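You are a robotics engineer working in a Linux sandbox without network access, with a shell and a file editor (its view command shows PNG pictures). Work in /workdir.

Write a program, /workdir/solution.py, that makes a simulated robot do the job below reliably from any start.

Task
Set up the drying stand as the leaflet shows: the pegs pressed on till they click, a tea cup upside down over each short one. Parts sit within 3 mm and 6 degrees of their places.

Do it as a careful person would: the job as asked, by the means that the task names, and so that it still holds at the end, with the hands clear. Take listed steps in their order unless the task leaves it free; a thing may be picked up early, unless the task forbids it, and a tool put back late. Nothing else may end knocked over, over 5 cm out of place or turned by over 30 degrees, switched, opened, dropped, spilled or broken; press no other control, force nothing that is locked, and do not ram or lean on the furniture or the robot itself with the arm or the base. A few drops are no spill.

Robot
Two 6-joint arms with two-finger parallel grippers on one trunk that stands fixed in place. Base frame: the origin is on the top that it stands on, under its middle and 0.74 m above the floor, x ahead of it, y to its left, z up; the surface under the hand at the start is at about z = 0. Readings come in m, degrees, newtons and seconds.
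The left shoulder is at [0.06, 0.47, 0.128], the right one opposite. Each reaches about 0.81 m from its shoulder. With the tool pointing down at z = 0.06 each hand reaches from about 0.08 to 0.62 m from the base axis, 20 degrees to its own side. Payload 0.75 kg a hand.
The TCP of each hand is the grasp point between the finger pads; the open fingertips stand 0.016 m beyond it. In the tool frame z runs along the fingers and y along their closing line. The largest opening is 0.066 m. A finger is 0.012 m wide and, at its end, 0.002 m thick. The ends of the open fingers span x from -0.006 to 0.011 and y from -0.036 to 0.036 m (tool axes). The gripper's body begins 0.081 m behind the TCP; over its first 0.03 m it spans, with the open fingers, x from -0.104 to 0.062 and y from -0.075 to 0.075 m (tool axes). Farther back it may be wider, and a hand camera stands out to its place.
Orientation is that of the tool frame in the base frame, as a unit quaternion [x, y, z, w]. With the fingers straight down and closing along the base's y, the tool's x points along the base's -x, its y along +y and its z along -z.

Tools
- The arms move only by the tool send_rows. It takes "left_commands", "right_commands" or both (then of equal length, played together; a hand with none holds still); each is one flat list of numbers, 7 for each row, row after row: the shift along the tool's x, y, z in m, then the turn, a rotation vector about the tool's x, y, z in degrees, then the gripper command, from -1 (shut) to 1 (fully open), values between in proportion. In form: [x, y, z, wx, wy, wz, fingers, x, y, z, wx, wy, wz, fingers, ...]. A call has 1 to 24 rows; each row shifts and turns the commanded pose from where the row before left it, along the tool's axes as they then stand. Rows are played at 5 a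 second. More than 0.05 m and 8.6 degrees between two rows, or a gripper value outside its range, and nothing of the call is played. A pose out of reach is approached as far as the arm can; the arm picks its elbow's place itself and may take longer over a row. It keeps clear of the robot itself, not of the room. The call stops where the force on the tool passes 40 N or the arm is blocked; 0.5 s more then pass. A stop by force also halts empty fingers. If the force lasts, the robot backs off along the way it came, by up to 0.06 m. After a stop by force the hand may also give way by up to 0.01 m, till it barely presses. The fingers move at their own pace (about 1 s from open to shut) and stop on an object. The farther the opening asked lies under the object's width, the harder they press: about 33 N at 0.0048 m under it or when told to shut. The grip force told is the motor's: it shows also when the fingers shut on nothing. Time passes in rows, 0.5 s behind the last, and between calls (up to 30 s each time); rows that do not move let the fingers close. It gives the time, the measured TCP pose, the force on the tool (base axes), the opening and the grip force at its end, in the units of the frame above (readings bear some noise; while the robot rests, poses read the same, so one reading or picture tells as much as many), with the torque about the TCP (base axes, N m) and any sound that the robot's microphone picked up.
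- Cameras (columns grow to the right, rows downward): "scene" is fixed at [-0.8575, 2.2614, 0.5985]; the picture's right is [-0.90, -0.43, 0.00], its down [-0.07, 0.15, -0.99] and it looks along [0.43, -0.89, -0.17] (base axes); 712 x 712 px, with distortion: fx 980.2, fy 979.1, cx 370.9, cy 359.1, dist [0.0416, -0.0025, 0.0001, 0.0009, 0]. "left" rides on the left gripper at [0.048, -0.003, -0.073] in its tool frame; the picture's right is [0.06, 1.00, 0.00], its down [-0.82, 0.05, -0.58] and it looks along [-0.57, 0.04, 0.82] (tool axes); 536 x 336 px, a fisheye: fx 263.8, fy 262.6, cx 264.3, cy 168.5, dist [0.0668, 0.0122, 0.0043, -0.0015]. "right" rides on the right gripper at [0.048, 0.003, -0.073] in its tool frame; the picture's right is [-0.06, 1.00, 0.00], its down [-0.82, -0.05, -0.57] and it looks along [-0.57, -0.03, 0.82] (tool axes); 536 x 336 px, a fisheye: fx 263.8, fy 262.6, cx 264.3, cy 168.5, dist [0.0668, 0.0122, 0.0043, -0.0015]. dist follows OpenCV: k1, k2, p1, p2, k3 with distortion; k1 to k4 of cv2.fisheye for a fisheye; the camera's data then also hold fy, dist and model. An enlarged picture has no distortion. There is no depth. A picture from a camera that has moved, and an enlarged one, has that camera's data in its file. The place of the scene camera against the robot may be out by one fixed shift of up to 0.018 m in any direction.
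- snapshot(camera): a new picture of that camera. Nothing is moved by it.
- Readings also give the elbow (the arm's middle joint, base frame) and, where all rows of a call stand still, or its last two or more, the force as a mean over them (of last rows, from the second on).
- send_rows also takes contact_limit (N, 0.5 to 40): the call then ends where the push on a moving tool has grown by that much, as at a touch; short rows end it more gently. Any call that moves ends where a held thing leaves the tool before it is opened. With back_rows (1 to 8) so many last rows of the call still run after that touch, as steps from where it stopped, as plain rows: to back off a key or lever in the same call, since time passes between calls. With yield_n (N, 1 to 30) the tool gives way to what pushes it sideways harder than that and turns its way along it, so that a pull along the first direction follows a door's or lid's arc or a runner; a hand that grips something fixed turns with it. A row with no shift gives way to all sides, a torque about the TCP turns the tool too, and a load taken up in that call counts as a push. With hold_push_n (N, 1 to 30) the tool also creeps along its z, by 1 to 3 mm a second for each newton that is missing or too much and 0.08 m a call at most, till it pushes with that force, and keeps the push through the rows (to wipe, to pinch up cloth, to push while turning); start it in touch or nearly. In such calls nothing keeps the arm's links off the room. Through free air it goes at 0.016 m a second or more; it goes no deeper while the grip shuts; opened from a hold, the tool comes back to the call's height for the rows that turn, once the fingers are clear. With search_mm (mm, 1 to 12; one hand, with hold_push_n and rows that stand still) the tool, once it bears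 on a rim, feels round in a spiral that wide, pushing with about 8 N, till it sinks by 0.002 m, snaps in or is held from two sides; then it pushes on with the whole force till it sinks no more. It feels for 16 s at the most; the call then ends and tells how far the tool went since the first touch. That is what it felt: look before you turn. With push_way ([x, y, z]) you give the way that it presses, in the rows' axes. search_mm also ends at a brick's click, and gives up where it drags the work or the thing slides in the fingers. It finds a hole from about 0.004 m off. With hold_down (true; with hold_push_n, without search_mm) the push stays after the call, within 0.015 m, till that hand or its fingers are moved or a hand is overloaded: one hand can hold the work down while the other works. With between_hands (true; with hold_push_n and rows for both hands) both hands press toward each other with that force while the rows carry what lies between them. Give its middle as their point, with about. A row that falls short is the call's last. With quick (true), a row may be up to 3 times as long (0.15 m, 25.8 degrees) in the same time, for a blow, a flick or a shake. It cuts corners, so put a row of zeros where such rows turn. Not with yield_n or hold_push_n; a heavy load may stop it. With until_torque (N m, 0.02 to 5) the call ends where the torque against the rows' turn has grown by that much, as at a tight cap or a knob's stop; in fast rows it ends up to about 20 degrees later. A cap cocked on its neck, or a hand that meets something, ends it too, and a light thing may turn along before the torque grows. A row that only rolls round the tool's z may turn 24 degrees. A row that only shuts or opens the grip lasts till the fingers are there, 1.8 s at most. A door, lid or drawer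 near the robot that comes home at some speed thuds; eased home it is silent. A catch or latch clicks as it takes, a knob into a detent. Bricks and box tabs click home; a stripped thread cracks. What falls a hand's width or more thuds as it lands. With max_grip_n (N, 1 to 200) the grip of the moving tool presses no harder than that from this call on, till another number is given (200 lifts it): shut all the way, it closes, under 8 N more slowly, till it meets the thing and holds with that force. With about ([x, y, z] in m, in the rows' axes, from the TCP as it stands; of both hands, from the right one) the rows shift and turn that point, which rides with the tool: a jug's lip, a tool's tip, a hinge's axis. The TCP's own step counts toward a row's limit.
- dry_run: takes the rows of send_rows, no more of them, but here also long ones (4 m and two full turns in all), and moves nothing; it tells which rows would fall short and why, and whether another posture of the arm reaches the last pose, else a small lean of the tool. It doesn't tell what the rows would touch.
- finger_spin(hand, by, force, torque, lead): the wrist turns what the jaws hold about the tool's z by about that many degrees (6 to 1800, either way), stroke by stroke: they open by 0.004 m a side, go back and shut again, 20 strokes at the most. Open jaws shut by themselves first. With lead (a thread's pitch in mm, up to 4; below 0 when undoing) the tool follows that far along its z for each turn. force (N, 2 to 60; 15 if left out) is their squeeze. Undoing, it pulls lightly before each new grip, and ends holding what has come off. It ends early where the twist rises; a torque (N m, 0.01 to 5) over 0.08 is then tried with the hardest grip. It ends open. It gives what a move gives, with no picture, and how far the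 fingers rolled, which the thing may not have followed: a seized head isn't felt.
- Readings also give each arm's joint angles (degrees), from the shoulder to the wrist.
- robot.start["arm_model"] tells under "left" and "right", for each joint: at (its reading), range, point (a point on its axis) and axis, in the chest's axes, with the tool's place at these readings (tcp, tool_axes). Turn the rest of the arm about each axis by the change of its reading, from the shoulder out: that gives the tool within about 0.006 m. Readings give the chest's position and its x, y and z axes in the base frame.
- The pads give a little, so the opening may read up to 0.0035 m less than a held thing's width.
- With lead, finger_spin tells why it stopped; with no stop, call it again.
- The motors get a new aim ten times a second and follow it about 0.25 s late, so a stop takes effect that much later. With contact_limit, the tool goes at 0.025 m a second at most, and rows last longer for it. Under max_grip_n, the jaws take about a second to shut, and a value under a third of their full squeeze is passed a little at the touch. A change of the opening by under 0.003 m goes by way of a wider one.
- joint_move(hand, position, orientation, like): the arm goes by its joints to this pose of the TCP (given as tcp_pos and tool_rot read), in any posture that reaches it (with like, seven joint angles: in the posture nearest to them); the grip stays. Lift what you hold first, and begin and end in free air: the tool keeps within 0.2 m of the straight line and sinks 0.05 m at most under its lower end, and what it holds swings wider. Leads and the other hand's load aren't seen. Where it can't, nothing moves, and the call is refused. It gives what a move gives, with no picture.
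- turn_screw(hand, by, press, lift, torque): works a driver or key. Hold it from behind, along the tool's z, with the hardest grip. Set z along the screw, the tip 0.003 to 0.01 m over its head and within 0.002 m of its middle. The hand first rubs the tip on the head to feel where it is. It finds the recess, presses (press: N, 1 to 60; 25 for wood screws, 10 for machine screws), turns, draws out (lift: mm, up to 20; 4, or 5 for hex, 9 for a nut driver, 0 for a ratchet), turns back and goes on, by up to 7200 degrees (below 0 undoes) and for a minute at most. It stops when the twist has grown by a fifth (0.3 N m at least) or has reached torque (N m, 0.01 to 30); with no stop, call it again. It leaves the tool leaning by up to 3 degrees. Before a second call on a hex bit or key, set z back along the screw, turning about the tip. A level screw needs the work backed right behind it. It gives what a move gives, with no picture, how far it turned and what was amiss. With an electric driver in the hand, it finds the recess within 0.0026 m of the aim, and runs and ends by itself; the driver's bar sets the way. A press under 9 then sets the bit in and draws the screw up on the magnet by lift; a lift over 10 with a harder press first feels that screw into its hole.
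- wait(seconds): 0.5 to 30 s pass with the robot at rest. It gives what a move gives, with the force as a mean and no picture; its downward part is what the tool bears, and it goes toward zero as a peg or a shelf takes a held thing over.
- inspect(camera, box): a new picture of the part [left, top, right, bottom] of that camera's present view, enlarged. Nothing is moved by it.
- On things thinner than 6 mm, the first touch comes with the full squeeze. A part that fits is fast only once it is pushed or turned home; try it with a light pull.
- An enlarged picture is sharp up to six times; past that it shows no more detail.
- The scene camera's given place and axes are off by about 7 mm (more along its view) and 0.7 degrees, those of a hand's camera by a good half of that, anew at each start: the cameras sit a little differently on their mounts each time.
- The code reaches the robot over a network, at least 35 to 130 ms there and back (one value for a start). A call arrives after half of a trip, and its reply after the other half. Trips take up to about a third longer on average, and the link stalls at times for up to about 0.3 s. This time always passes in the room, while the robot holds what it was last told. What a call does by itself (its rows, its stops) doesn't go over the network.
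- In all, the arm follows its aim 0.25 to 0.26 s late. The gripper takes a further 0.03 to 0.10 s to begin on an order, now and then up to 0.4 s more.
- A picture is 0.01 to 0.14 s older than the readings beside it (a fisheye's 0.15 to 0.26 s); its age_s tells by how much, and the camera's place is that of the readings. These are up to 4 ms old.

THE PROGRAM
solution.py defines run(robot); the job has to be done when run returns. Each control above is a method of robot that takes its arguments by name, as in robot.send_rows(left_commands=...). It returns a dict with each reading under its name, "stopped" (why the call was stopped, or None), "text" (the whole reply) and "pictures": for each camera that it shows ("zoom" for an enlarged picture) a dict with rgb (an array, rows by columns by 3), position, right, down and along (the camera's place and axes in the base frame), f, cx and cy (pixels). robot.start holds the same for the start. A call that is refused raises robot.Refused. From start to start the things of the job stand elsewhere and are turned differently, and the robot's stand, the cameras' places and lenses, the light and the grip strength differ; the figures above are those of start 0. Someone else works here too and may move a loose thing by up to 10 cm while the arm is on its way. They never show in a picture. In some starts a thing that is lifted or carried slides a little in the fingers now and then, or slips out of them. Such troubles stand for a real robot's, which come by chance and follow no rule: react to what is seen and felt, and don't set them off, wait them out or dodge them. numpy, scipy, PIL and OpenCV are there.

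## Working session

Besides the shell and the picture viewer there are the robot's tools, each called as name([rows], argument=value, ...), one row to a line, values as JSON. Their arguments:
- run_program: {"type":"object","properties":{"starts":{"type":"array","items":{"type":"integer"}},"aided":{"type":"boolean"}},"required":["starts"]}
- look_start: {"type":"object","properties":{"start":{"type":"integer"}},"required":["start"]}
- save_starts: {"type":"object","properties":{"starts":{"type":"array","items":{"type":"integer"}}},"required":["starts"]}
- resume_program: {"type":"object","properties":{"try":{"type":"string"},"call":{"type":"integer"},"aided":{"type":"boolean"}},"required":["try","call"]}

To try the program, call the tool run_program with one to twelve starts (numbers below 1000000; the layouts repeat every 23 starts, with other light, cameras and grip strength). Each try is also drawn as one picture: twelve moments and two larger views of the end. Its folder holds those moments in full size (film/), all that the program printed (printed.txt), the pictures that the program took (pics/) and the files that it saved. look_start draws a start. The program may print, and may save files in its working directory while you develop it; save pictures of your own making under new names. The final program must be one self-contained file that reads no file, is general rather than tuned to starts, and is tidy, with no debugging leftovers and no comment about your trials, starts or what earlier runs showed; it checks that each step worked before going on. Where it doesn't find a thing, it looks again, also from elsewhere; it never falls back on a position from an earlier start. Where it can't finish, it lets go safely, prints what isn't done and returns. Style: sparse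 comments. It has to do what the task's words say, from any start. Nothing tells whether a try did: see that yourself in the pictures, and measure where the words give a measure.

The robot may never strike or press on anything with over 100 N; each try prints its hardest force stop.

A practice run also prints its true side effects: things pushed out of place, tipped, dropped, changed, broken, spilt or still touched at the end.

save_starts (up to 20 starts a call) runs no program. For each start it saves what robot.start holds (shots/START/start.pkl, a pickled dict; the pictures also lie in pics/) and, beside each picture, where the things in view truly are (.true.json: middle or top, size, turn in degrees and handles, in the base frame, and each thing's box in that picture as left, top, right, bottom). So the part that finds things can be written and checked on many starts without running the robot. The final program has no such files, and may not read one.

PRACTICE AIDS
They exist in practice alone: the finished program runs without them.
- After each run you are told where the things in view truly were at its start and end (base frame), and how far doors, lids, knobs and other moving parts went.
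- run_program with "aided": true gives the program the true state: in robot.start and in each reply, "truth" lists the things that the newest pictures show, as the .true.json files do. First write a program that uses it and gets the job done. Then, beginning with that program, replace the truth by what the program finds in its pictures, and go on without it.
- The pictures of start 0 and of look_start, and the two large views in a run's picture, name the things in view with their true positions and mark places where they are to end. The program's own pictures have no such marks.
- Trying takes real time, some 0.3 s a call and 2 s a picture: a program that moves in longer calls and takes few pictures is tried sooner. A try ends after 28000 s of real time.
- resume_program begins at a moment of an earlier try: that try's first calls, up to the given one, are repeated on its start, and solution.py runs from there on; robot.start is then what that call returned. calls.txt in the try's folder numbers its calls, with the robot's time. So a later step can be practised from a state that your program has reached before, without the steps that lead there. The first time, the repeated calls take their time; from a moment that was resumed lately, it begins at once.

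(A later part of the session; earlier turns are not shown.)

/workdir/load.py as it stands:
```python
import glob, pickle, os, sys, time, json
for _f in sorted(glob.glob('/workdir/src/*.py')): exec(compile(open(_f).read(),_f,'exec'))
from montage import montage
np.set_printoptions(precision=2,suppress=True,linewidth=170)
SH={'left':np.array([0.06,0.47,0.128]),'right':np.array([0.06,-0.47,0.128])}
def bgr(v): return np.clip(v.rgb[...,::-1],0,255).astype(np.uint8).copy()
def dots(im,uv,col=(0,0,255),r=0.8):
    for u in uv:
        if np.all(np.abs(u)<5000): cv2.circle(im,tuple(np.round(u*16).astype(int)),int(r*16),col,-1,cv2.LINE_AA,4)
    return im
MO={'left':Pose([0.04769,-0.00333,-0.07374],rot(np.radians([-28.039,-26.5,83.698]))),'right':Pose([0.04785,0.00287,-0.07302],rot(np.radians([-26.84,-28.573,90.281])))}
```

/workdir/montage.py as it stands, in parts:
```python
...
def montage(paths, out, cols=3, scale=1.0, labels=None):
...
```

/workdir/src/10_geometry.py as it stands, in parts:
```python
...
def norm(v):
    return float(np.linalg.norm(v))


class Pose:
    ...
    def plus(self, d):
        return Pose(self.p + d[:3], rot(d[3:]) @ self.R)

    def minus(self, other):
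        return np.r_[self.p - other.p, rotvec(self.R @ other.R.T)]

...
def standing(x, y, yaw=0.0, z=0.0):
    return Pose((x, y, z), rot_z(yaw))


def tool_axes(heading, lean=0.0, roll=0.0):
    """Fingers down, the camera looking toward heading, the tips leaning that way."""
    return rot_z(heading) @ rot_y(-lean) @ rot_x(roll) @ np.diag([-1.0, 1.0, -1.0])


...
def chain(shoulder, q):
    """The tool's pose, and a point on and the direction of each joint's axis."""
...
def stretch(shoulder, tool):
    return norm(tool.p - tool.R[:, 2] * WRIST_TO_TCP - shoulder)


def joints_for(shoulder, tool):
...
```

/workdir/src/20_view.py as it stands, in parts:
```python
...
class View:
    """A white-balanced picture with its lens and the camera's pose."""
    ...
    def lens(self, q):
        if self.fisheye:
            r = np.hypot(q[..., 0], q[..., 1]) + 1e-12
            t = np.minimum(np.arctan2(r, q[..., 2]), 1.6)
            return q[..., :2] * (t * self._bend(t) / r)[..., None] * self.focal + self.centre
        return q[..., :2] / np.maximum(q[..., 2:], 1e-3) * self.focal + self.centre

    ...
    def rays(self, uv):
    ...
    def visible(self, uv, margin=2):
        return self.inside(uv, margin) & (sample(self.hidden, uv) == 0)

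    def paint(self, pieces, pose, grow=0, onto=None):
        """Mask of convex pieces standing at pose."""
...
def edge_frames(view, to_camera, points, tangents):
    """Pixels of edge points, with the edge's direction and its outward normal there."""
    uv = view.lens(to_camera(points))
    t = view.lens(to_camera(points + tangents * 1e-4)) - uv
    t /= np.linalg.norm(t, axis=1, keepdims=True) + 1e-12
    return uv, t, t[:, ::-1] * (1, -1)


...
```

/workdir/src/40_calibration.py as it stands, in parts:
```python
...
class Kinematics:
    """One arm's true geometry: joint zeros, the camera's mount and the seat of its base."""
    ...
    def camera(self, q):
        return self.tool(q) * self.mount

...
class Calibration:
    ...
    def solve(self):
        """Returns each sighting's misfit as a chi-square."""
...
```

View /workdir/start0/pics/000_scene.png

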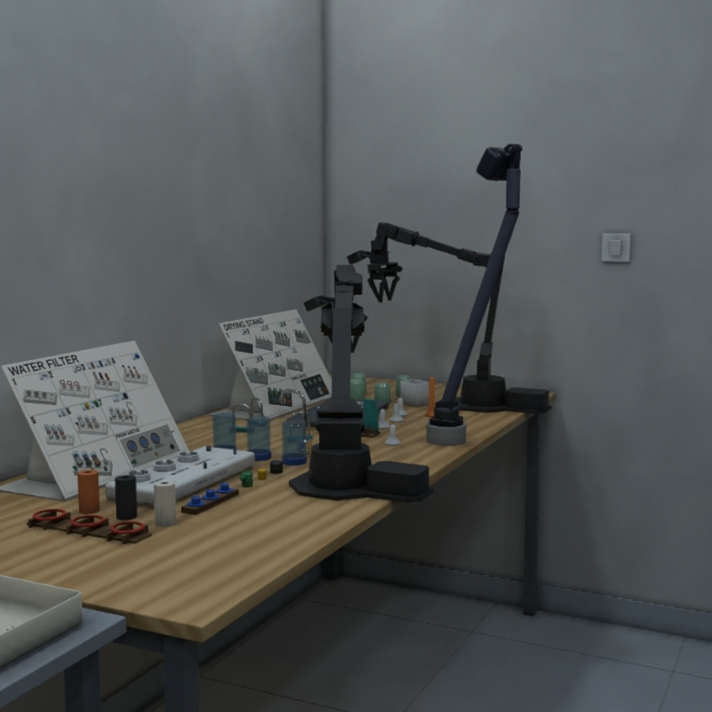

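```bash
cd /workdir; cat montage.py t8.py; ls runs/*/; python -c "
import pickle
L=pickle.load(open('runs/007_start1/log.pkl','rb'))
for i,e in enumerate(L):
    if e['tag'].startswith('pic'): print(i,e['tag'],list(e['pics']),e['cam'])
print(L[0]['truth'])
print(L[1]['text'])
"
```

```text
import sys, cv2, numpy as np
def montage(paths, out, cols=3, scale=1.0, labels=None):
    ims=[cv2.imread(p) if isinstance(p,str) else p for p in paths]
    h=max(i.shape[0] for i in ims); w=max(i.shape[1] for i in ims)
    rows=(len(ims)+cols-1)//cols
    M=np.zeros((rows*h,cols*w,3),np.uint8)
    for k,i in enumerate(ims):
        i=i.copy()
        if labels is not None: cv2.putText(i,str(labels[k]),(4,16),0,0.5,(0,255,255),1)
        M[k//cols*h:k//cols*h+i.shape[0],k%cols*w:k%cols*w+i.shape[1]]=i
    if scale!=1: M=cv2.resize(M,None,fx=scale,fy=scale,interpolation=cv2.INTER_AREA if scale<1 else cv2.INTER_CUBIC)
    cv2.imwrite(out,M)
if __name__=='__main__':
    out=sys.argv[1]; cols=int(sys.argv[2]); sc=float(sys.argv[3]); p=sys.argv[4:]
    montage(p,out,cols,sc,[x.split('/')[-1][:-4] for x in p])
exec(open('load.py').read())
D=pickle.load(open('tmp/poses2.pkl','rb')); res={}
for st in (1,7):
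    K={h:Kinematics(SH[h],MO[h]) for h in HANDS}; C=Calibration(K)
    E=[d for d in D if d['st']==st and d['tag']=='piccal']
    for d in E: d['q']=joints_for(SH[d['h']],d['read']*MO[d['h']].inv()); C.add(d['h'],d['q'],d['cam'],d['info'])
    t=time.time(); chi=C.solve(); print(st,np.percentile(chi,[50,90,100]),C.slab.p*1e3,C.slab.yaw/DEG,time.time()-t)
    for h in HANDS: print(K[h].errors/np.r_[[DEG]*6,[MM]*3,[DEG]*3,[MM]*3,DEG,DEG])
    res[st]={h:K[h].errors for h in HANDS}|{'slab':(C.slab.p,C.slab.R)}
    rng=np.random.default_rng(0)
    for n in (5,8,12):
      o=[]
      for rep in range(4):
        K2={h:Kinematics(SH[h],MO[h]) for h in HANDS}; C2=Calibration(K2)
        for h in HANDS:
            F=[d for d in E if d['h']==h]
            for i in rng.choice(len(F),n,replace=False): C2.add(h,F[i]['q'],F[i]['cam'],F[i]['info'])
        C2.solve()
        for h,p in (('right',(0.4,-0.1,0.06)),('right',(0.3,-0.5,0.04)),('left',(0.4,0.2,0.06))):
            q=K[h].joints(Pose(p,tool_axes(0,0.2))); o.append((C2.slab.inv()*K2[h].tool(q)).minus(C.slab.inv()*K[h].tool(q))*([1e3]*3+[57]*3))
      print(n,np.sqrt((np.array(o).reshape(4,3,6)**2).mean(0)).round(1).tolist())
pickle.dump(res,open('tmp/cal.pkl','wb'))
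L=pickle.load(open('runs/006_start7/log.pkl','rb')); F=[e for e in L if e['tag']=='picfinger']
ims=[]
for e in (F[5],F[6]):
    im=cv2.resize(np.clip(e['pics']['left']['rgb'][90:,:,::-1]**0.7*6,0,255).astype(np.uint8),None,fx=2.5,fy=2.5); ims.append(im); print(e['state']['left_grip_width'])
montage(ims,'tmp/a.png',1)
runs/001_start0/:
pics

runs/003_start10/:
calls.txt
film
film.png
pics
printed.txt
solution.py

runs/005_start1/:
calls.txt
film
film.png
log.pkl
pics
printed.txt
solution.py

runs/006_start1/:
calls.txt
film
film.png
log.pkl
pics
printed.txt
solution.py

runs/006_start7/:
calls.txt
film
film.png
log.pkl
pics
printed.txt
solution.py

runs/007_start1/:
calls.txt
film
film.png
log.pkl
pics
printed.txt
solution.py
135 picspoon holder9 ['right'] right
136 picspoon holder9 ['zoom'] right
138 picspoon holder9 ['right'] right
139 picspoon holder9 ['zoom'] right
141 picspoon holder9 ['right'] right
142 picspoon holder9 ['zoom'] right
144 picspoon holder9 ['right'] right
145 picspoon holder9 ['zoom'] right
147 picspoon holder9 ['right'] right
148 picspoon holder9 ['zoom'] right
150 picsmall tea cup1 ['right'] right
151 picsmall tea cup1 ['zoom'] right
153 picsmall tea cup1 ['right'] right
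154 picsmall tea cup1 ['zoom'] right
156 picshort peg12 ['right'] right
157 picshort peg12 ['zoom'] right
159 picshort peg12 ['right'] right
160 picshort peg12 ['zoom'] right
162 pictall flask peg15 ['right'] right
163 pictall flask peg15 ['zoom'] right
165 pictall flask peg15 ['right'] right
166 pictall flask peg15 ['zoom'] right
169 picstud ['right'] right
170 picstud ['zoom'] right
172 picstud ['right'] right
173 picstud ['zoom'] right
175 picstud ['right'] right
176 picstud ['zoom'] right
180 picteal divider10 ['left'] left
181 picteal divider10 ['zoom'] left
183 picteal divider10 ['left'] left
184 picteal divider10 ['zoom'] left
186 picteal divider10 ['left'] left
187 picteal divider10 ['zoom'] left
190 picteal divider10 ['left'] left
191 picteal divider10 ['zoom'] left
193 picsaucer hoop4 ['left'] left
194 picsaucer hoop4 ['zoom'] left
196 picsaucer hoop4 ['left'] left
197 picsaucer hoop4 ['zoom'] left
199 picsaucer hoop4 ['left'] left
200 picsaucer hoop4 ['zoom'] left
[{'name': 'stone slab', 'centre': [0.387, -0.123, 0.016], 'size': [0.32, 0.18, 0.032], 'yaw': -89.0, 'tilt': 0, 'foot_top_z': [0.0, 0.032]}, {'name': 'small tea cup', 'centre': [0.332, -0.367, 0.03], 'size': [0.054, 0.053, 0.06], 'yaw': 104.0, 'tilt': 180, 'foot_top_z': [0.0, 0.06]}, {'name': 'saucer hoop', 'centre': [0.406, 0.25, 0.038], 'size': [0.016, 0.064, 0.075], 'yaw': -92.0, 'tilt': 0, 'foot_top_z': [0.0, 0.075]}, {'name': 'small tea cup', 'centre': [0.277, -0.48, 0.03], 'size': [0.054, 0.053, 0.06], 'yaw': 100.0, 'tilt': 180, 'foot_top_z': [0.0, 0.06]}, {'name': 'saucer hoop', 'centre': [0.331, 0.108, 0.038], 'size': [0.016, 0.064, 0.075], 'yaw': -70.0, 'tilt': 0, 'foot_top_z': [0.0, 0.075]}, {'name': 'small tea cup', 'centre': [0.49, -0.359, 0.03], 'size': [0.054, 0.053, 0.06], 'yaw': 73.0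, 'tilt': 180, 'foot_top_z': [0.0, 0.06]}, {'name': 'saucer hoop', 'centre': [0.575, 0.157, 0.038], 'size': [0.016, 0.064, 0.075], 'yaw': -110.0, 'tilt': 0, 'foot_top_z': [0.0, 0.075]}, {'name': 'small tea cup', 'centre': [0.446, -0.438, 0.03], 'size': [0.054, 0.053, 0.06], 'yaw': 87.0, 'tilt': 180, 'foot_top_z': [0.0, 0.06]}, {'name': 'saucer hoop', 'centre': [0.43, 0.073, 0.038], 'size': [0.016, 0.064, 0.075], 'yaw': -105.0, 'tilt': 0, 'foot_top_z': [0.0, 0.075]}, {'name': 'spoon holder', 'centre': [0.308, -0.579, 0.035], 'size': [0.056, 0.07, 0.07], 'yaw': -42.0, 'tilt': 0, 'foot_top_z': [0.0, 0.07]}, {'name': 'teal divider', 'centre': [0.25, 0.166, 0.05], 'size': [0.003, 0.049, 0.088], 'yaw': -54.0, 'tilt': 0, 'foot_top_z': [0.006, 0.094]}, {'name': 'short peg', 'centre': [0.178, 0.008, 0.024], 'size': [0.039, 0.039, 0.048], 'yaw': -89.0, 'tilt': 0, 'foot_top_z': [0.0, 0.048]}, {'name': 'short peg', 'centre': [0.237, -0.203, 0.024], 'size': [0.039, 0.039, 0.048], 'yaw': 98.0, 'tilt': 0, 'foot_top_z': [0.0, 0.048]}, {'name': 'short peg', 'centre': [0.12, -0.168, 0.024], 'size': [0.039, 0.039, 0.048], 'yaw': 40.0, 'tilt': 0, 'foot_top_z': [0.0, 0.048]}, {'name': 'short peg', 'centre': [0.222, 0.078, 0.024], 'size': [0.039, 0.039, 0.048], 'yaw': 51.0, 'tilt': 0, 'foot_top_z': [0.0, 0.048]}, {'name': 'tall flask peg', 'centre': [0.081, -0.325, 0.055], 'size': [0.039, 0.039, 0.11], 'yaw': -109.0, 'tilt': 0, 'foot_top_z': [0.0, 0.11]}]
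time_s: 1.6
left_tcp_pos: [0.3027, 0.4189, 0.2572]
left_tool_rot: [-0.001, 1.0, 0.003, -0.011]
left_contact_force: [11.7, -0.6, 7.0]
left_wrist_torque: [0.16, 0.39, -0.05]
left_grip_width: 0.0662
left_gripper_force: 0.0
left_joint angles: [11.9, -19.9, 0.0, 104.8, -0.1, 96.5, 11.9]
left_elbow: [0.0141, 0.4793, 0.4302]
right_tcp_pos: [0.2849, -0.4019, 0.2997]
right_tool_rot: [-0.002, 1.0, -0.003, -0.003]
right_contact_force: [-0.1, -1.7, -1.2]
right_wrist_torque: [0.07, 0.07, 0.04]
right_grip_width: 0.0662
right_gripper_force: 0.0
right_joint angles: [17.0, -21.6, 0.0, 98.0, -0.3, 104.0, 16.7]
right_elbow: [0.0056, -0.4875, 0.4308]
left joints allow a turn about the tool's z of: [180.0, -160.0]
chest position: [0.0001, 0.0001, 0.1281]
chest axes: [[1.0, 0.0, 0.0], [0.0, 1.0, 0.0], [0.0, 0.0, 1.0]]
```

```bash
cd /workdir; cat > t9.py <<'E'
exec(open('load.py').read())
L=pickle.load(open('runs/007_start1/log.pkl','rb'))
ims=[L[i]['pics']['zoom']['rgb'][...,::-1] for i in (136,139,142,145,151,157,163,166,176,181,184,187,194,197,200)]
montage(ims,'tmp/a.png',5,0.7)
E
python t9.py
```

```text
(no output)
```

View /workdir/tmp/a.png

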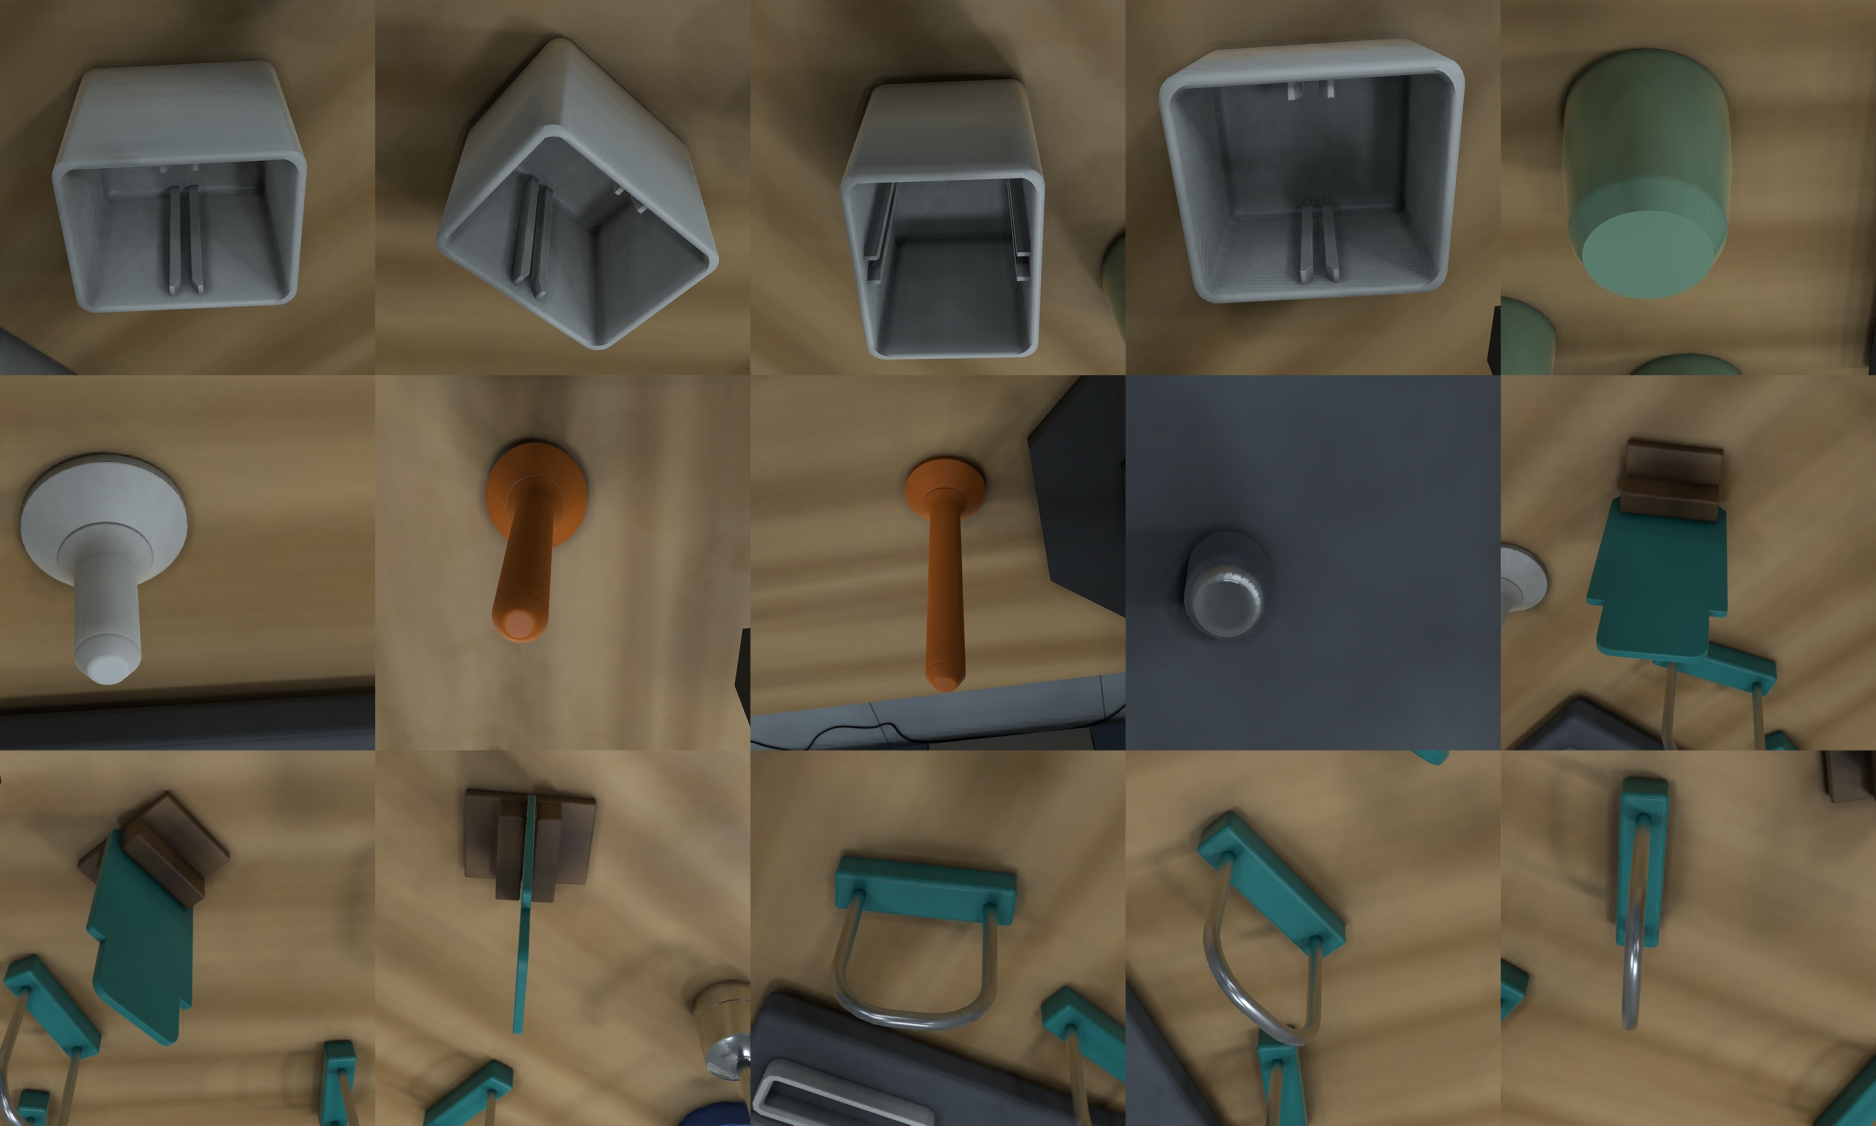

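```bash
cd /workdir; cat > t10.py <<'E'
exec(open('load.py').read())
cal=pickle.load(open('tmp/cal.pkl','rb'))
L=pickle.load(open('runs/006_start7/log.pkl','rb')); F=[e for e in L if e['tag']=='picfinger']
K=Kinematics(SH['left'],MO['left']); K.set(cal[7]['left'])
v=View(F[5]['pics']['left'],np.ones(3),K.mount)
print([e['state']['left_grip_width'] for e in F[5:]])
P={'Lt1':((430,45),(514,662),-1),'Lt2':((437,103),(517,718),-1),'Le':((155,190),(290,812),-1),'Rt1':((870,68),(787,677),1),'Rt2':((858,122),(778,733),1),'Re':((1145,240),(1005,850),1),'Rb':((1230,228),(1090,838),1)}
for k,(a,b,s) in P.items():
    a=np.array([(a[0]+.5)/2.5-.5,(a[1]+.5)/2.5-.5+90]); b=np.array([(b[0]+.5)/2.5-.5,(b[1]-615+.5)/2.5-.5+90])
    da,db=v.rays(a),v.rays(b); sh=np.array([0,s*(0.0661-0.040)/2,0])
    t=np.linalg.lstsq(np.c_[da,-db],sh,rcond=None)[0]
    print(k,(K.mount.p+da*t[0])*1e3,(K.mount.p+db*t[1]+sh)*1e3)
ims=[cv2.resize(np.clip(e['pics']['left']['rgb'][:,:,::-1]**0.7*6,0,255).astype(np.uint8),None,fx=1.5,fy=1.5) for e in F[5:9]]
montage(ims,'tmp/a.png',2)
E
python t10.py; ls runs/003_start10/film | head -20
```

```text
[0.0661, 0.04, 0.0129, 0.0003, 0.0658]
Lt1 [  8.44 -34.03  14.17] [  8.42 -34.03  14.16]
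Lt2 [ -1.66 -34.14  14.44] [ -1.28 -34.15  14.63]
Le [ 18.53 -40.7  -39.35] [ 18.58 -40.7  -39.31]
Rt1 [ 8.58 32.77 13.93] [ 8.44 32.77 13.87]
Rt2 [-0.68 32.71 13.46] [-0.89 32.72 13.35]
Re [ 20.92  37.6  -42.82] [ 20.92  37.6  -42.83]
Rb [ 25.58  40.15 -47.2 ] [ 25.51  40.15 -47.25]
00_0s.png
01_0s.png
02_0s.png
03_0s.png
04_0s.png
05_0s.png
06_1s.png
07_1s.png
08_1s.png
09_1s.png
10_1s.png
11_1s.png
```

View /workdir/tmp/a.png

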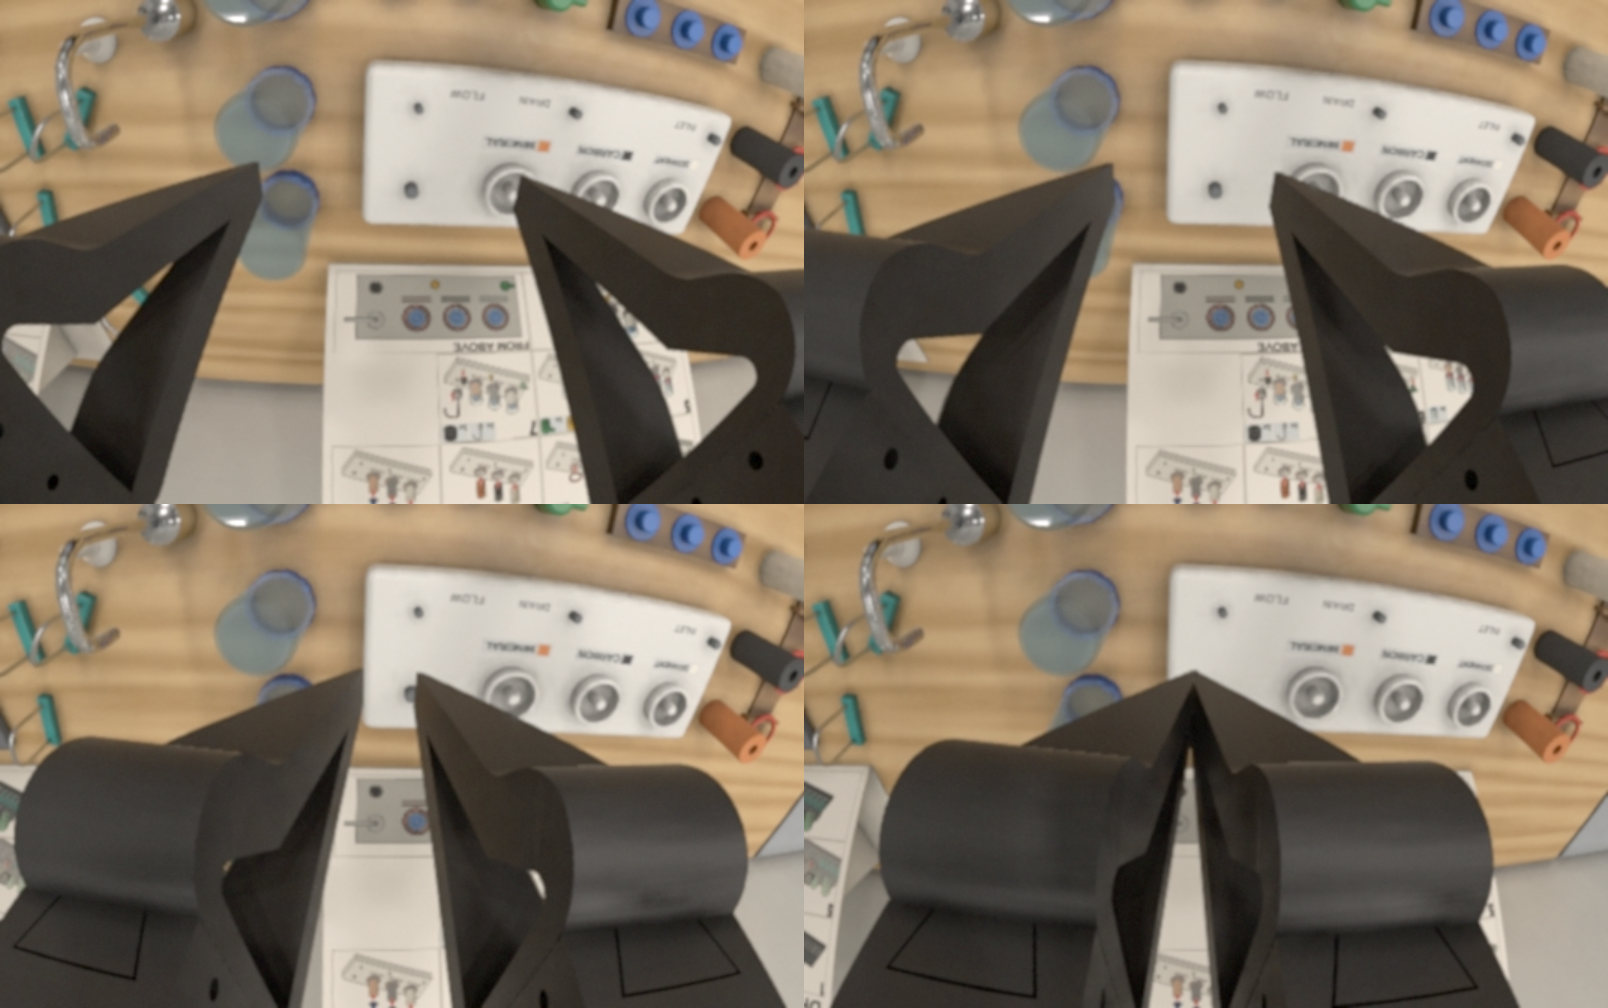

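```bash
cd /workdir; cat > src/25_hand.py <<'E'
# ------------------------------------------------------------------ the hand

FULL_OPENING = 0.066
# Cross-sections of a finger: z, x from, x to, y from and y to beyond half the opening, in mm.
FINGER = [(15, -2.5, 9, 0, 2.5), (-42, -19, 21, 4, 34)]
FINGER_ROOT = [(-41, -19, 21, 4, 42), (-50, -22, 28, 4, 42), (-62, -26, 28, 5, 42), (-81, -30, 22, 6, 42)]


def section_corners(sections, opening, side):
    return np.array([(x * MM, side * (opening / 2 + y * MM), z * MM)
                     for z, x0, x1, y0, y1 in sections for x in (x0, x1) for y in (y0, y1)])


def finger_pieces(opening):
    return [section_corners(s, opening, side) for s in (FINGER, FINGER_ROOT) for side in (1, -1)]


E
cat > t10.py <<'E'
exec(open('load.py').read())
cal=pickle.load(open('tmp/cal.pkl','rb'))
L=pickle.load(open('runs/006_start7/log.pkl','rb')); F=[e for e in L if e['tag']=='picfinger']
print(L[0]['arm_model']['left'])
ims=[]
for h,es in (('left',F[5:8]),('right',F[0:3])):
  K=Kinematics(SH[h],MO[h]); K.set(cal[7][h])
  for e in es:
    v=View(e['pics'][h],np.ones(3)*1.7,K.mount); m=v.paint(finger_pieces(e['state'][h+'_grip_width']),Pose())
    im=bgr(v); im[cv2.morphologyEx(m,cv2.MORPH_GRADIENT,np.ones((2,2)))>0]=(0,0,255); ims.append(im)
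montage(ims,'tmp/a.png',3,1.2)
E
python t10.py
```

```text
{'at': [0.12, -3.92, 0.0, 99.04, -0.09, 85.42, 0.07], 'range': [[-175.0, 175.0], [-104.0, 70.0], [0.0, 0.0], [2.0, 178.0], [-175.0, 175.0], [-105.0, 126.0], [-175.0, 175.0]], 'point': [[0.06, 0.47, -0.048], [0.06, 0.47, 0.0], [0.06, 0.47, 0.0], [0.0989, 0.4699, 0.3034], [0.2981, 0.4695, 0.2855], [0.3977, 0.4693, 0.2766], [0.3967, 0.4694, 0.1719]], 'axis': [[0.0, 0.0, -1.0], [0.0022, 1.0, 0.0], [0.0, 0.0, 0.0], [0.0022, 1.0, 0.0], [-0.996, 0.0022, 0.0893], [0.0023, 1.0, 0.0016], [0.0095, -0.0017, 1.0]], 'slides': [False, False, False, False, False, False, False], 'tcp': [0.3959, 0.4696, 0.0769], 'tool_axes': [[-1.0, 0.0002, 0.0087], [0.0002, 1.0, 0.0017], [-0.0087, 0.0017, -1.0]]}
```

View /workdir/tmp/a.png

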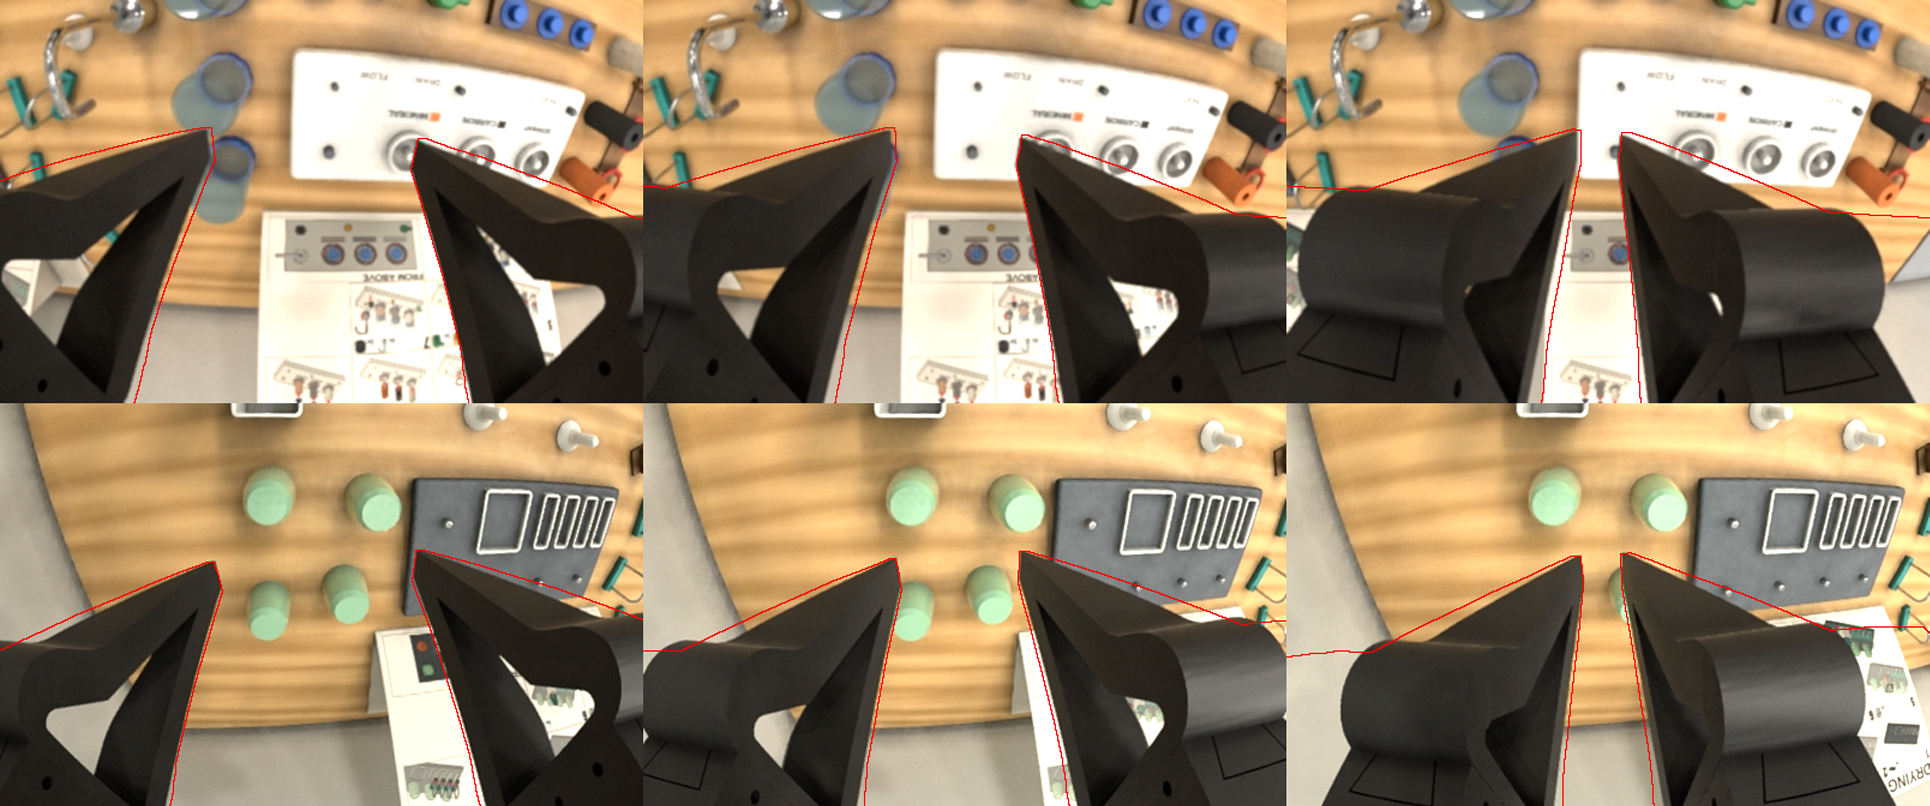

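```bash
cd /workdir; sed -i 's/(-50, -22, 28, 4, 42), (-62, -26, 28, 5, 42)/(-48, -22, 28.5, 4, 42), (-62, -26, 30, 5, 42)/' src/25_hand.py; cat > t11.py <<'E'
exec(open('load.py').read())
for run in ('006_start1','006_start7'):
  L=pickle.load(open(f'runs/{run}/log.pkl','rb'))
  for h in HANDS:
    R=[];prev=None
    for e in L:
        if e.get('hand')!=h: continue
        m=Pose(e[h+'_tcp_pos'],Rotation.from_quat(e[h+'_tool_rot']).as_matrix()); c=Pose(*e['cmd'][h])
        q=joints_for(SH[h],m); qc=joints_for(SH[h],c)
        if prev is not None and np.abs(q-prev).max()<4*DEG:
            _,P,_=chain(SH[h],q); r=lambda p:np.hypot(*(p-SH[h])[:2])*np.sign(np.dot((p-SH[h])[:2],[np.cos(q[0]),np.sin(q[0])]))
            R.append(np.r_[(q-prev)/DEG,(qc-q)/DEG,r(P[2]),r(P[3]),r(m.p)])
        prev=q
    R=np.array(R)
    print(run,h)
    for j in range(6):
        o=''
        for s in (1,-1):
            k=R[:,j]*s>0.15
            o+=' %+d: n=%2d %.2f±%.2f'%(s,k.sum(),R[k,6+j].mean() if k.any() else 0,R[k,6+j].std() if k.any() else 0)
        print(' ',j,o)
    R=[];prev=None
    for e in L:
        if e.get('hand')!=h: continue
        m=Pose(e[h+'_tcp_pos'],Rotation.from_quat(e[h+'_tool_rot']).as_matrix()); c=Pose(*e['cmd'][h])
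        q=joints_for(SH[h],m); qc=joints_for(SH[h],c)
        _,P,_=chain(SH[h],q); r=lambda p:np.dot((p-SH[h])[:2],[np.cos(q[0]),np.sin(q[0])])
        if prev is not None and (q-prev)[1]<-3*DEG and (qc-q)[1]<0: R.append([1,r(P[2]),r(P[3]),(qc-q)[1]/DEG])
        prev=q
    R=np.array(R); w=np.linalg.lstsq(R[:,:3],R[:,3],rcond=None)[0]; print('  shoulder up',len(R),w,(R[:,:3]@w-R[:,3]).std(),R[:,1:].min(0),R[:,1:].max(0))
E
python t11.py 2>&1 | grep -v Warn
```

```text
006_start1 left
  0  +1: n=12 0.44±0.14 -1: n=13 0.28±0.17
  1  +1: n=13 -0.11±0.52 -1: n= 3 -1.22±0.96
  2  +1: n=10 0.02±0.51 -1: n=15 -0.24±0.48
  3  +1: n=14 -0.70±0.19 -1: n=19 -1.01±0.15
  4  +1: n=14 0.02±0.29 -1: n=19 -0.20±0.37
  5  +1: n=15 0.44±0.19 -1: n=17 0.15±0.24
  shoulder up 14 [  32.9   105.87 -113.84] 0.3421394479673446 [-0.1   0.19 -2.67] [ 0.19  0.49 -0.05]
006_start1 right
  0  +1: n=16 0.06±0.13 -1: n=17 -0.11±0.10
  1  +1: n= 7 0.04±0.20 -1: n= 8 -1.27±0.32
  2  +1: n= 8 0.51±0.14 -1: n= 7 -0.38±0.22
  3  +1: n=23 0.52±0.17 -1: n= 9 0.32±0.21
  4  +1: n=13 -0.00±0.20 -1: n=18 -0.40±0.22
  5  +1: n=13 0.08±0.27 -1: n=21 -0.07±0.18
  shoulder up 15 [-1.2  -4.67  0.2 ] 0.2695536158740597 [-0.08  0.21 -1.93] [ 0.17  0.46 -0.61]
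006_start7 left
  0  +1: n=11 0.53±0.07 -1: n=10 0.18±0.09
  1  +1: n=12 0.03±0.39 -1: n= 4 -1.26±0.87
  2  +1: n=11 -0.14±0.35 -1: n=12 -0.50±0.31
  3  +1: n=14 -0.70±0.12 -1: n=20 -0.96±0.20
  4  +1: n=13 0.12±0.22 -1: n=19 -0.09±0.26
  5  +1: n=17 0.41±0.18 -1: n=16 0.12±0.25
  shoulder up 13 [ -46.86 -156.81  152.97] 0.6011908675189329 [-0.05  0.25 -2.44] [ 0.21  0.51 -0.17]
006_start7 right
  0  +1: n=15 0.07±0.12 -1: n=16 -0.24±0.13
  1  +1: n= 6 -0.07±0.24 -1: n= 6 -1.56±0.43
  2  +1: n= 7 0.52±0.16 -1: n= 9 -0.17±0.46
  3  +1: n=24 0.54±0.23 -1: n= 9 0.27±0.21
  4  +1: n=13 0.04±0.17 -1: n=20 -0.40±0.20
  5  +1: n=14 0.09±0.23 -1: n=20 -0.08±0.20
  shoulder up 15 [-0.69 -0.59 -2.17] 0.32543083176123144 [-0.07  0.21 -2.  ] [ 0.17  0.46 -0.7 ]
```

```bash
cd /workdir; cat > t12.py <<'E'
exec(open('load.py').read())
L=pickle.load(open('runs/006_start7/log.pkl','rb')); F=[e for e in L if e['tag']=='picfinger']
V={}
for h,e in (('left',F[5]),('right',F[0])):
    V[h]=View(e['pics'][h],np.ones(3),MO[h]); V[h].hidden=V[h].paint(finger_pieces(0.066),Pose(),2)
def ok(h,T):
    q=joints_for(SH[h],T)/DEG
    if stretch(SH[h],T)>0.56 or abs(q[3])>60 or not 25<q[4]<116 or abs(q[5])>140 or q[1]<-60: return False
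    if np.hypot(*(T.p-SH[h])[:2])<0.17 or np.hypot(*T.p[:2])<0.17: return False
    P=T(np.array([[x,y,z] for x in(-0.104,0.07) for y in (-.075,.075) for z in (-0.08,-0.11)]+[[0,0,0.016]]))
    if (P[:,0]>0.47+np.maximum(P[:,2]-0.05,0)*0.35).any() and T.p[2]<0.29: return False
    if P[:,2].min()<(0.2 if h=='left' else 0.13): return False
    if (P[:,0]<0.09).any() and abs(T.p[1])<0.25: return False
    return True
rng=np.random.default_rng(0)
slabs=[standing(0.37,-0.085),standing(0.39,-0.175)]
def cal_info(h,T):
    K=Kinematics(SH[h],MO[h]); q=joints_for(SH[h],T); out=[]
    for S in slabs:
        cam=S.inv()*K.camera(q); v=V[h]; tc=cam.inv()
        P=np.vstack([RIMS,EDGES[::2]]); N=np.vstack([RIM_NORMALS,EDGE_NORMALS[::2]])
        uv,t,n=edge_frames(v,tc,P,np.cross(UP,N)); k=v.visible(uv,4)
        k[len(RIMS):]&=((P-cam.p)*N).sum(1)[len(RIMS):]>0.005
        if k[:len(RIMS)].mean()<0.6 or norm(cam.p)>0.47: return None
        f=lambda c:((v.lens(c.inv()(P[k]))-uv[k])*n[k]).sum(1)/0.6
        J=np.array([f(cam.plus(d)) for d in np.eye(6)*1e-6]).T/1e-6
        W=np.linalg.inv(np.linalg.inv(J.T@J+np.eye(6))+READING_NOISE)
        A=jac(h,q,S,True); out.append(A.T@W@A)
    return out
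def jac(h,q,S,cam):
    K=Kinematics(SH[h],MO[h]); g=K.camera if cam else K.tool; b=S.inv()*g(q); o=[]
    for d in np.eye(20)*1e-6:
        K.set(d[:17]); o.append(((standing(S.p[0]+d[17],S.p[1]+d[18],d[19])).inv()*g(q)).minus(b))
    return np.array(o).T/1e-6
xs,ys=np.arange(0.02,0.63,0.02),np.arange(-0.68,0.46,0.02)
G=np.stack(np.broadcast_arrays(xs[:,None],ys[None],0.),-1).reshape(-1,3)
G=G[(np.hypot(G[:,0]-0.06,np.abs(G[:,1])-0.47)>0.12)&(np.hypot(G[:,0],G[:,1])>0.07)&~((G[:,0]>0.3)&(G[:,1]>-0.27)&(G[:,1]<0.02))]
def cov_info(h,T):
    c=T*MO[h]; v=V[h]; k=np.ones(len(G),bool)
    for o in ([0.02,0,0],[-0.02,0,0],[0,0.02,0],[0,-0.02,0],[0,0,0.07]): k&=v.visible(v.lens(c.inv()(G+o)),3)
    d=G-c.p; r=np.linalg.norm(d,axis=1); d/=r[:,None]
    k&=(d[:,2]<-0.55)&(r<0.55)
    return (np.eye(3)-d[:,:,None]*d[:,None])*(k/r**2*0.16)[:,None,None],k
C={}
for h in HANDS:
    C[h]=[]
    while len(C[h])<1500:
        x,y,z=round(rng.uniform(0.1,0.5),2),round(rng.uniform(-0.15,0.45) if h=='left' else rng.uniform(-0.62,0.1),2),round(rng.uniform(0.15,0.3),2)
        hd,le,ro=rng.integers(-18,18)*10,rng.integers(-2,4)*10,rng.integers(-1,2)*15
        T=Pose((x,y,z),tool_axes(hd*DEG,le*DEG,ro*DEG))
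        if ok(h,T): C[h].append(((x,y,z,hd,le,ro),T,cal_info(h,T),cov_info(h,T)))
    print(h,sum(c[2] is not None for c in C[h]))
chosen={}
for h in HANDS:
    s=1 if h=='left' else -1
    work=[((0.34,0.0,0.08),-60,20),((0.4,0.2,0.06),0,0),((0.55,0.15,0.06),-30,15),((0.25,0.1,0.05),-90,0),((0.35,0.0,0.08),0,10)] if h=='left' else [((0.43,0.,0.06),50,20),((0.43,-0.24,0.06),30,0),((0.34,-0.17,0.08),0,0),((0.34,-0.17,0.1),0,25),((0.3,-0.5,0.04),0,0),((0.2,0.05,0.04),80,20),((0.1,-0.25,0.04),90,0)]
    Q=[sum((lambda A:A[:3].T@A[:3]+0.04**2*A[3:].T@A[3:])(jac(h,joints_for(SH[h],Pose(p,tool_axes(a*DEG,b*DEG))),S,False)) for p,a,b in work)/len(work) for S in slabs]
    P0=np.diag(np.r_[ARM_SPREAD**-2,1,1,1]); cand=[c for c in C[h] if c[2] is not None]; sel=[]
    cost=lambda sel:np.sqrt(np.mean([np.trace(np.linalg.solve(P0+sum(c[2][i] for c in sel),Q[i])) for i in (0,1)]))*1e3
    for n in range(8 if h=='left' else 9):
        sel.append(min(cand,key=lambda c:cost(sel+[c]))); print(h,n+1,round(cost(sel),2),end='; ')
    for rep in range(2):
        for i in range(len(sel)): sel[i]=min(cand,key=lambda c:cost(sel[:i]+sel[i+1:]+[c]))
    print(cost(sel)); chosen[h]=sel
def gain(I): return np.sqrt(np.clip(np.linalg.eigvalsh(I+1e-9*np.eye(3))[:,0]/0.35,0,1)).mean()+0.5*np.minimum(np.trace(I,axis1=1,axis2=2)/5,1).mean()
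I=sum(c[3][0] for h in HANDS for c in chosen[h]); extra=[]
allc=[(h,c) for h in HANDS for c in C[h] if c[0][2]>=0.24 and c[0][5]==0]
print(len(allc),gain(I))
for n in range(9):
    b=max(allc,key=lambda hc:gain(I+hc[1][3][0])); I=I+b[1][3][0]; extra.append(b); print(round(gain(I),3),end=' ')
for i in range(len(extra)):
    I=I-extra[i][1][3][0]; extra[i]=max(allc,key=lambda hc:gain(I+hc[1][3][0])); I=I+extra[i][1][3][0]
print(gain(I))
for h in HANDS:
    print(h,[tuple(map(float,c[0])) for c in chosen[h]],'\n',[tuple(map(float,c[0])) for g,c in extra if g==h])
cnt=sum(c[3][1].astype(int) for h in HANDS for c in chosen[h])+sum(c[3][1] for _,c in extra)
M=np.full((len(xs),len(ys)),' '); 
for g,n in zip(G,cnt): M[round((g[0]-xs[0])/0.02),round((g[1]-ys[0])/0.02)]=str(min(n,9))
print('\n'.join(''.join(r[::-1]) for r in M[::-2]))
E
time python t12.py
```

```text
left 87
right 308
left 1 7.49; left 2 3.59; left 3 1.6; left 4 0.98; left 5 0.91; left 6 0.83; left 7 0.78; left 8 0.74; 0.7280248140546745
right 1 9.65; right 2 3.38; right 3 1.62; right 4 1.09; right 5 0.91; right 6 0.76; right 7 0.69; right 8 0.64; right 9 0.6; 0.5740787551666962
614 0.5921407289618557
0.738 0.851 0.976 1.092 1.161 1.224 1.264 1.302 1.336 1.3521444313318056
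left [(0.38, 0.12, 0.24, -70.0, 30.0, 15.0), (0.33, 0.09, 0.22, 170.0, -20.0, -15.0), (0.37, 0.11, 0.24, -160.0, 30.0, 15.0), (0.19, 0.01, 0.23, -10.0, -10.0, -15.0), (0.27, 0.11, 0.26, 30.0, -20.0, 0.0), (0.22, 0.09, 0.23, 0.0, 30.0, 0.0), (0.41, 0.08, 0.25, -80.0, 30.0, -15.0), (0.33, 0.09, 0.22, 170.0, -20.0, -15.0)] 
 [(0.21, 0.38, 0.28, -110.0, -20.0, 0.0), (0.49, 0.42, 0.25, -90.0, 0.0, 0.0), (0.31, 0.24, 0.24, 30.0, -10.0, 0.0)]
right [(0.46, -0.35, 0.27, 60.0, 30.0, -15.0), (0.23, 0.01, 0.16, 10.0, 30.0, 15.0), (0.4, -0.18, 0.18, 160.0, 30.0, 0.0), (0.29, -0.07, 0.19, -50.0, -20.0, -15.0), (0.37, -0.2, 0.19, 140.0, -20.0, 15.0), (0.25, -0.13, 0.17, -20.0, 30.0, 15.0), (0.34, -0.42, 0.16, 80.0, 30.0, 0.0), (0.37, -0.2, 0.19, 140.0, -20.0, 15.0), (0.24, -0.12, 0.19, -70.0, -20.0, 0.0)] 
 [(0.33, -0.01, 0.26, 90.0, 30.0, 0.0), (0.28, -0.46, 0.3, -100.0, -20.0, 0.0), (0.41, -0.28, 0.24, -90.0, -10.0, 0.0), (0.31, -0.59, 0.28, 0.0, -20.0, 0.0), (0.46, -0.53, 0.28, 90.0, -20.0, 0.0), (0.3, -0.32, 0.26, -60.0, 30.0, 0.0)]
23333321111222223443432              443222332222222222222
13333333333433333343332              432344444222234333331
13333333333433444443333              232344445345444443331
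35555334444344444454344              221344555555444444332
45566677766644444444465              232355544554444444432
46667788776666666899999              643344444444444444431
34677876666677688899999              776343344434444455543
13333544444446668889977              777776433333445555543
12333443344567777755446              797765554344445544442
1222354333457765555553546999999779996556855544566455554442
3333334433666677775556345789998786533555545554455567555542
2233333324447777776666222458888877445567654553334553334443
    224355556777666454422235776664223444322        3333333
      24555665555443233311233664423333432            33332
      3455555522222100   0122444211222433            11211
      33112322222220       11142222222222            01000
real	1m15.286s
user	1m1.985s
sys	0m1.441s
```

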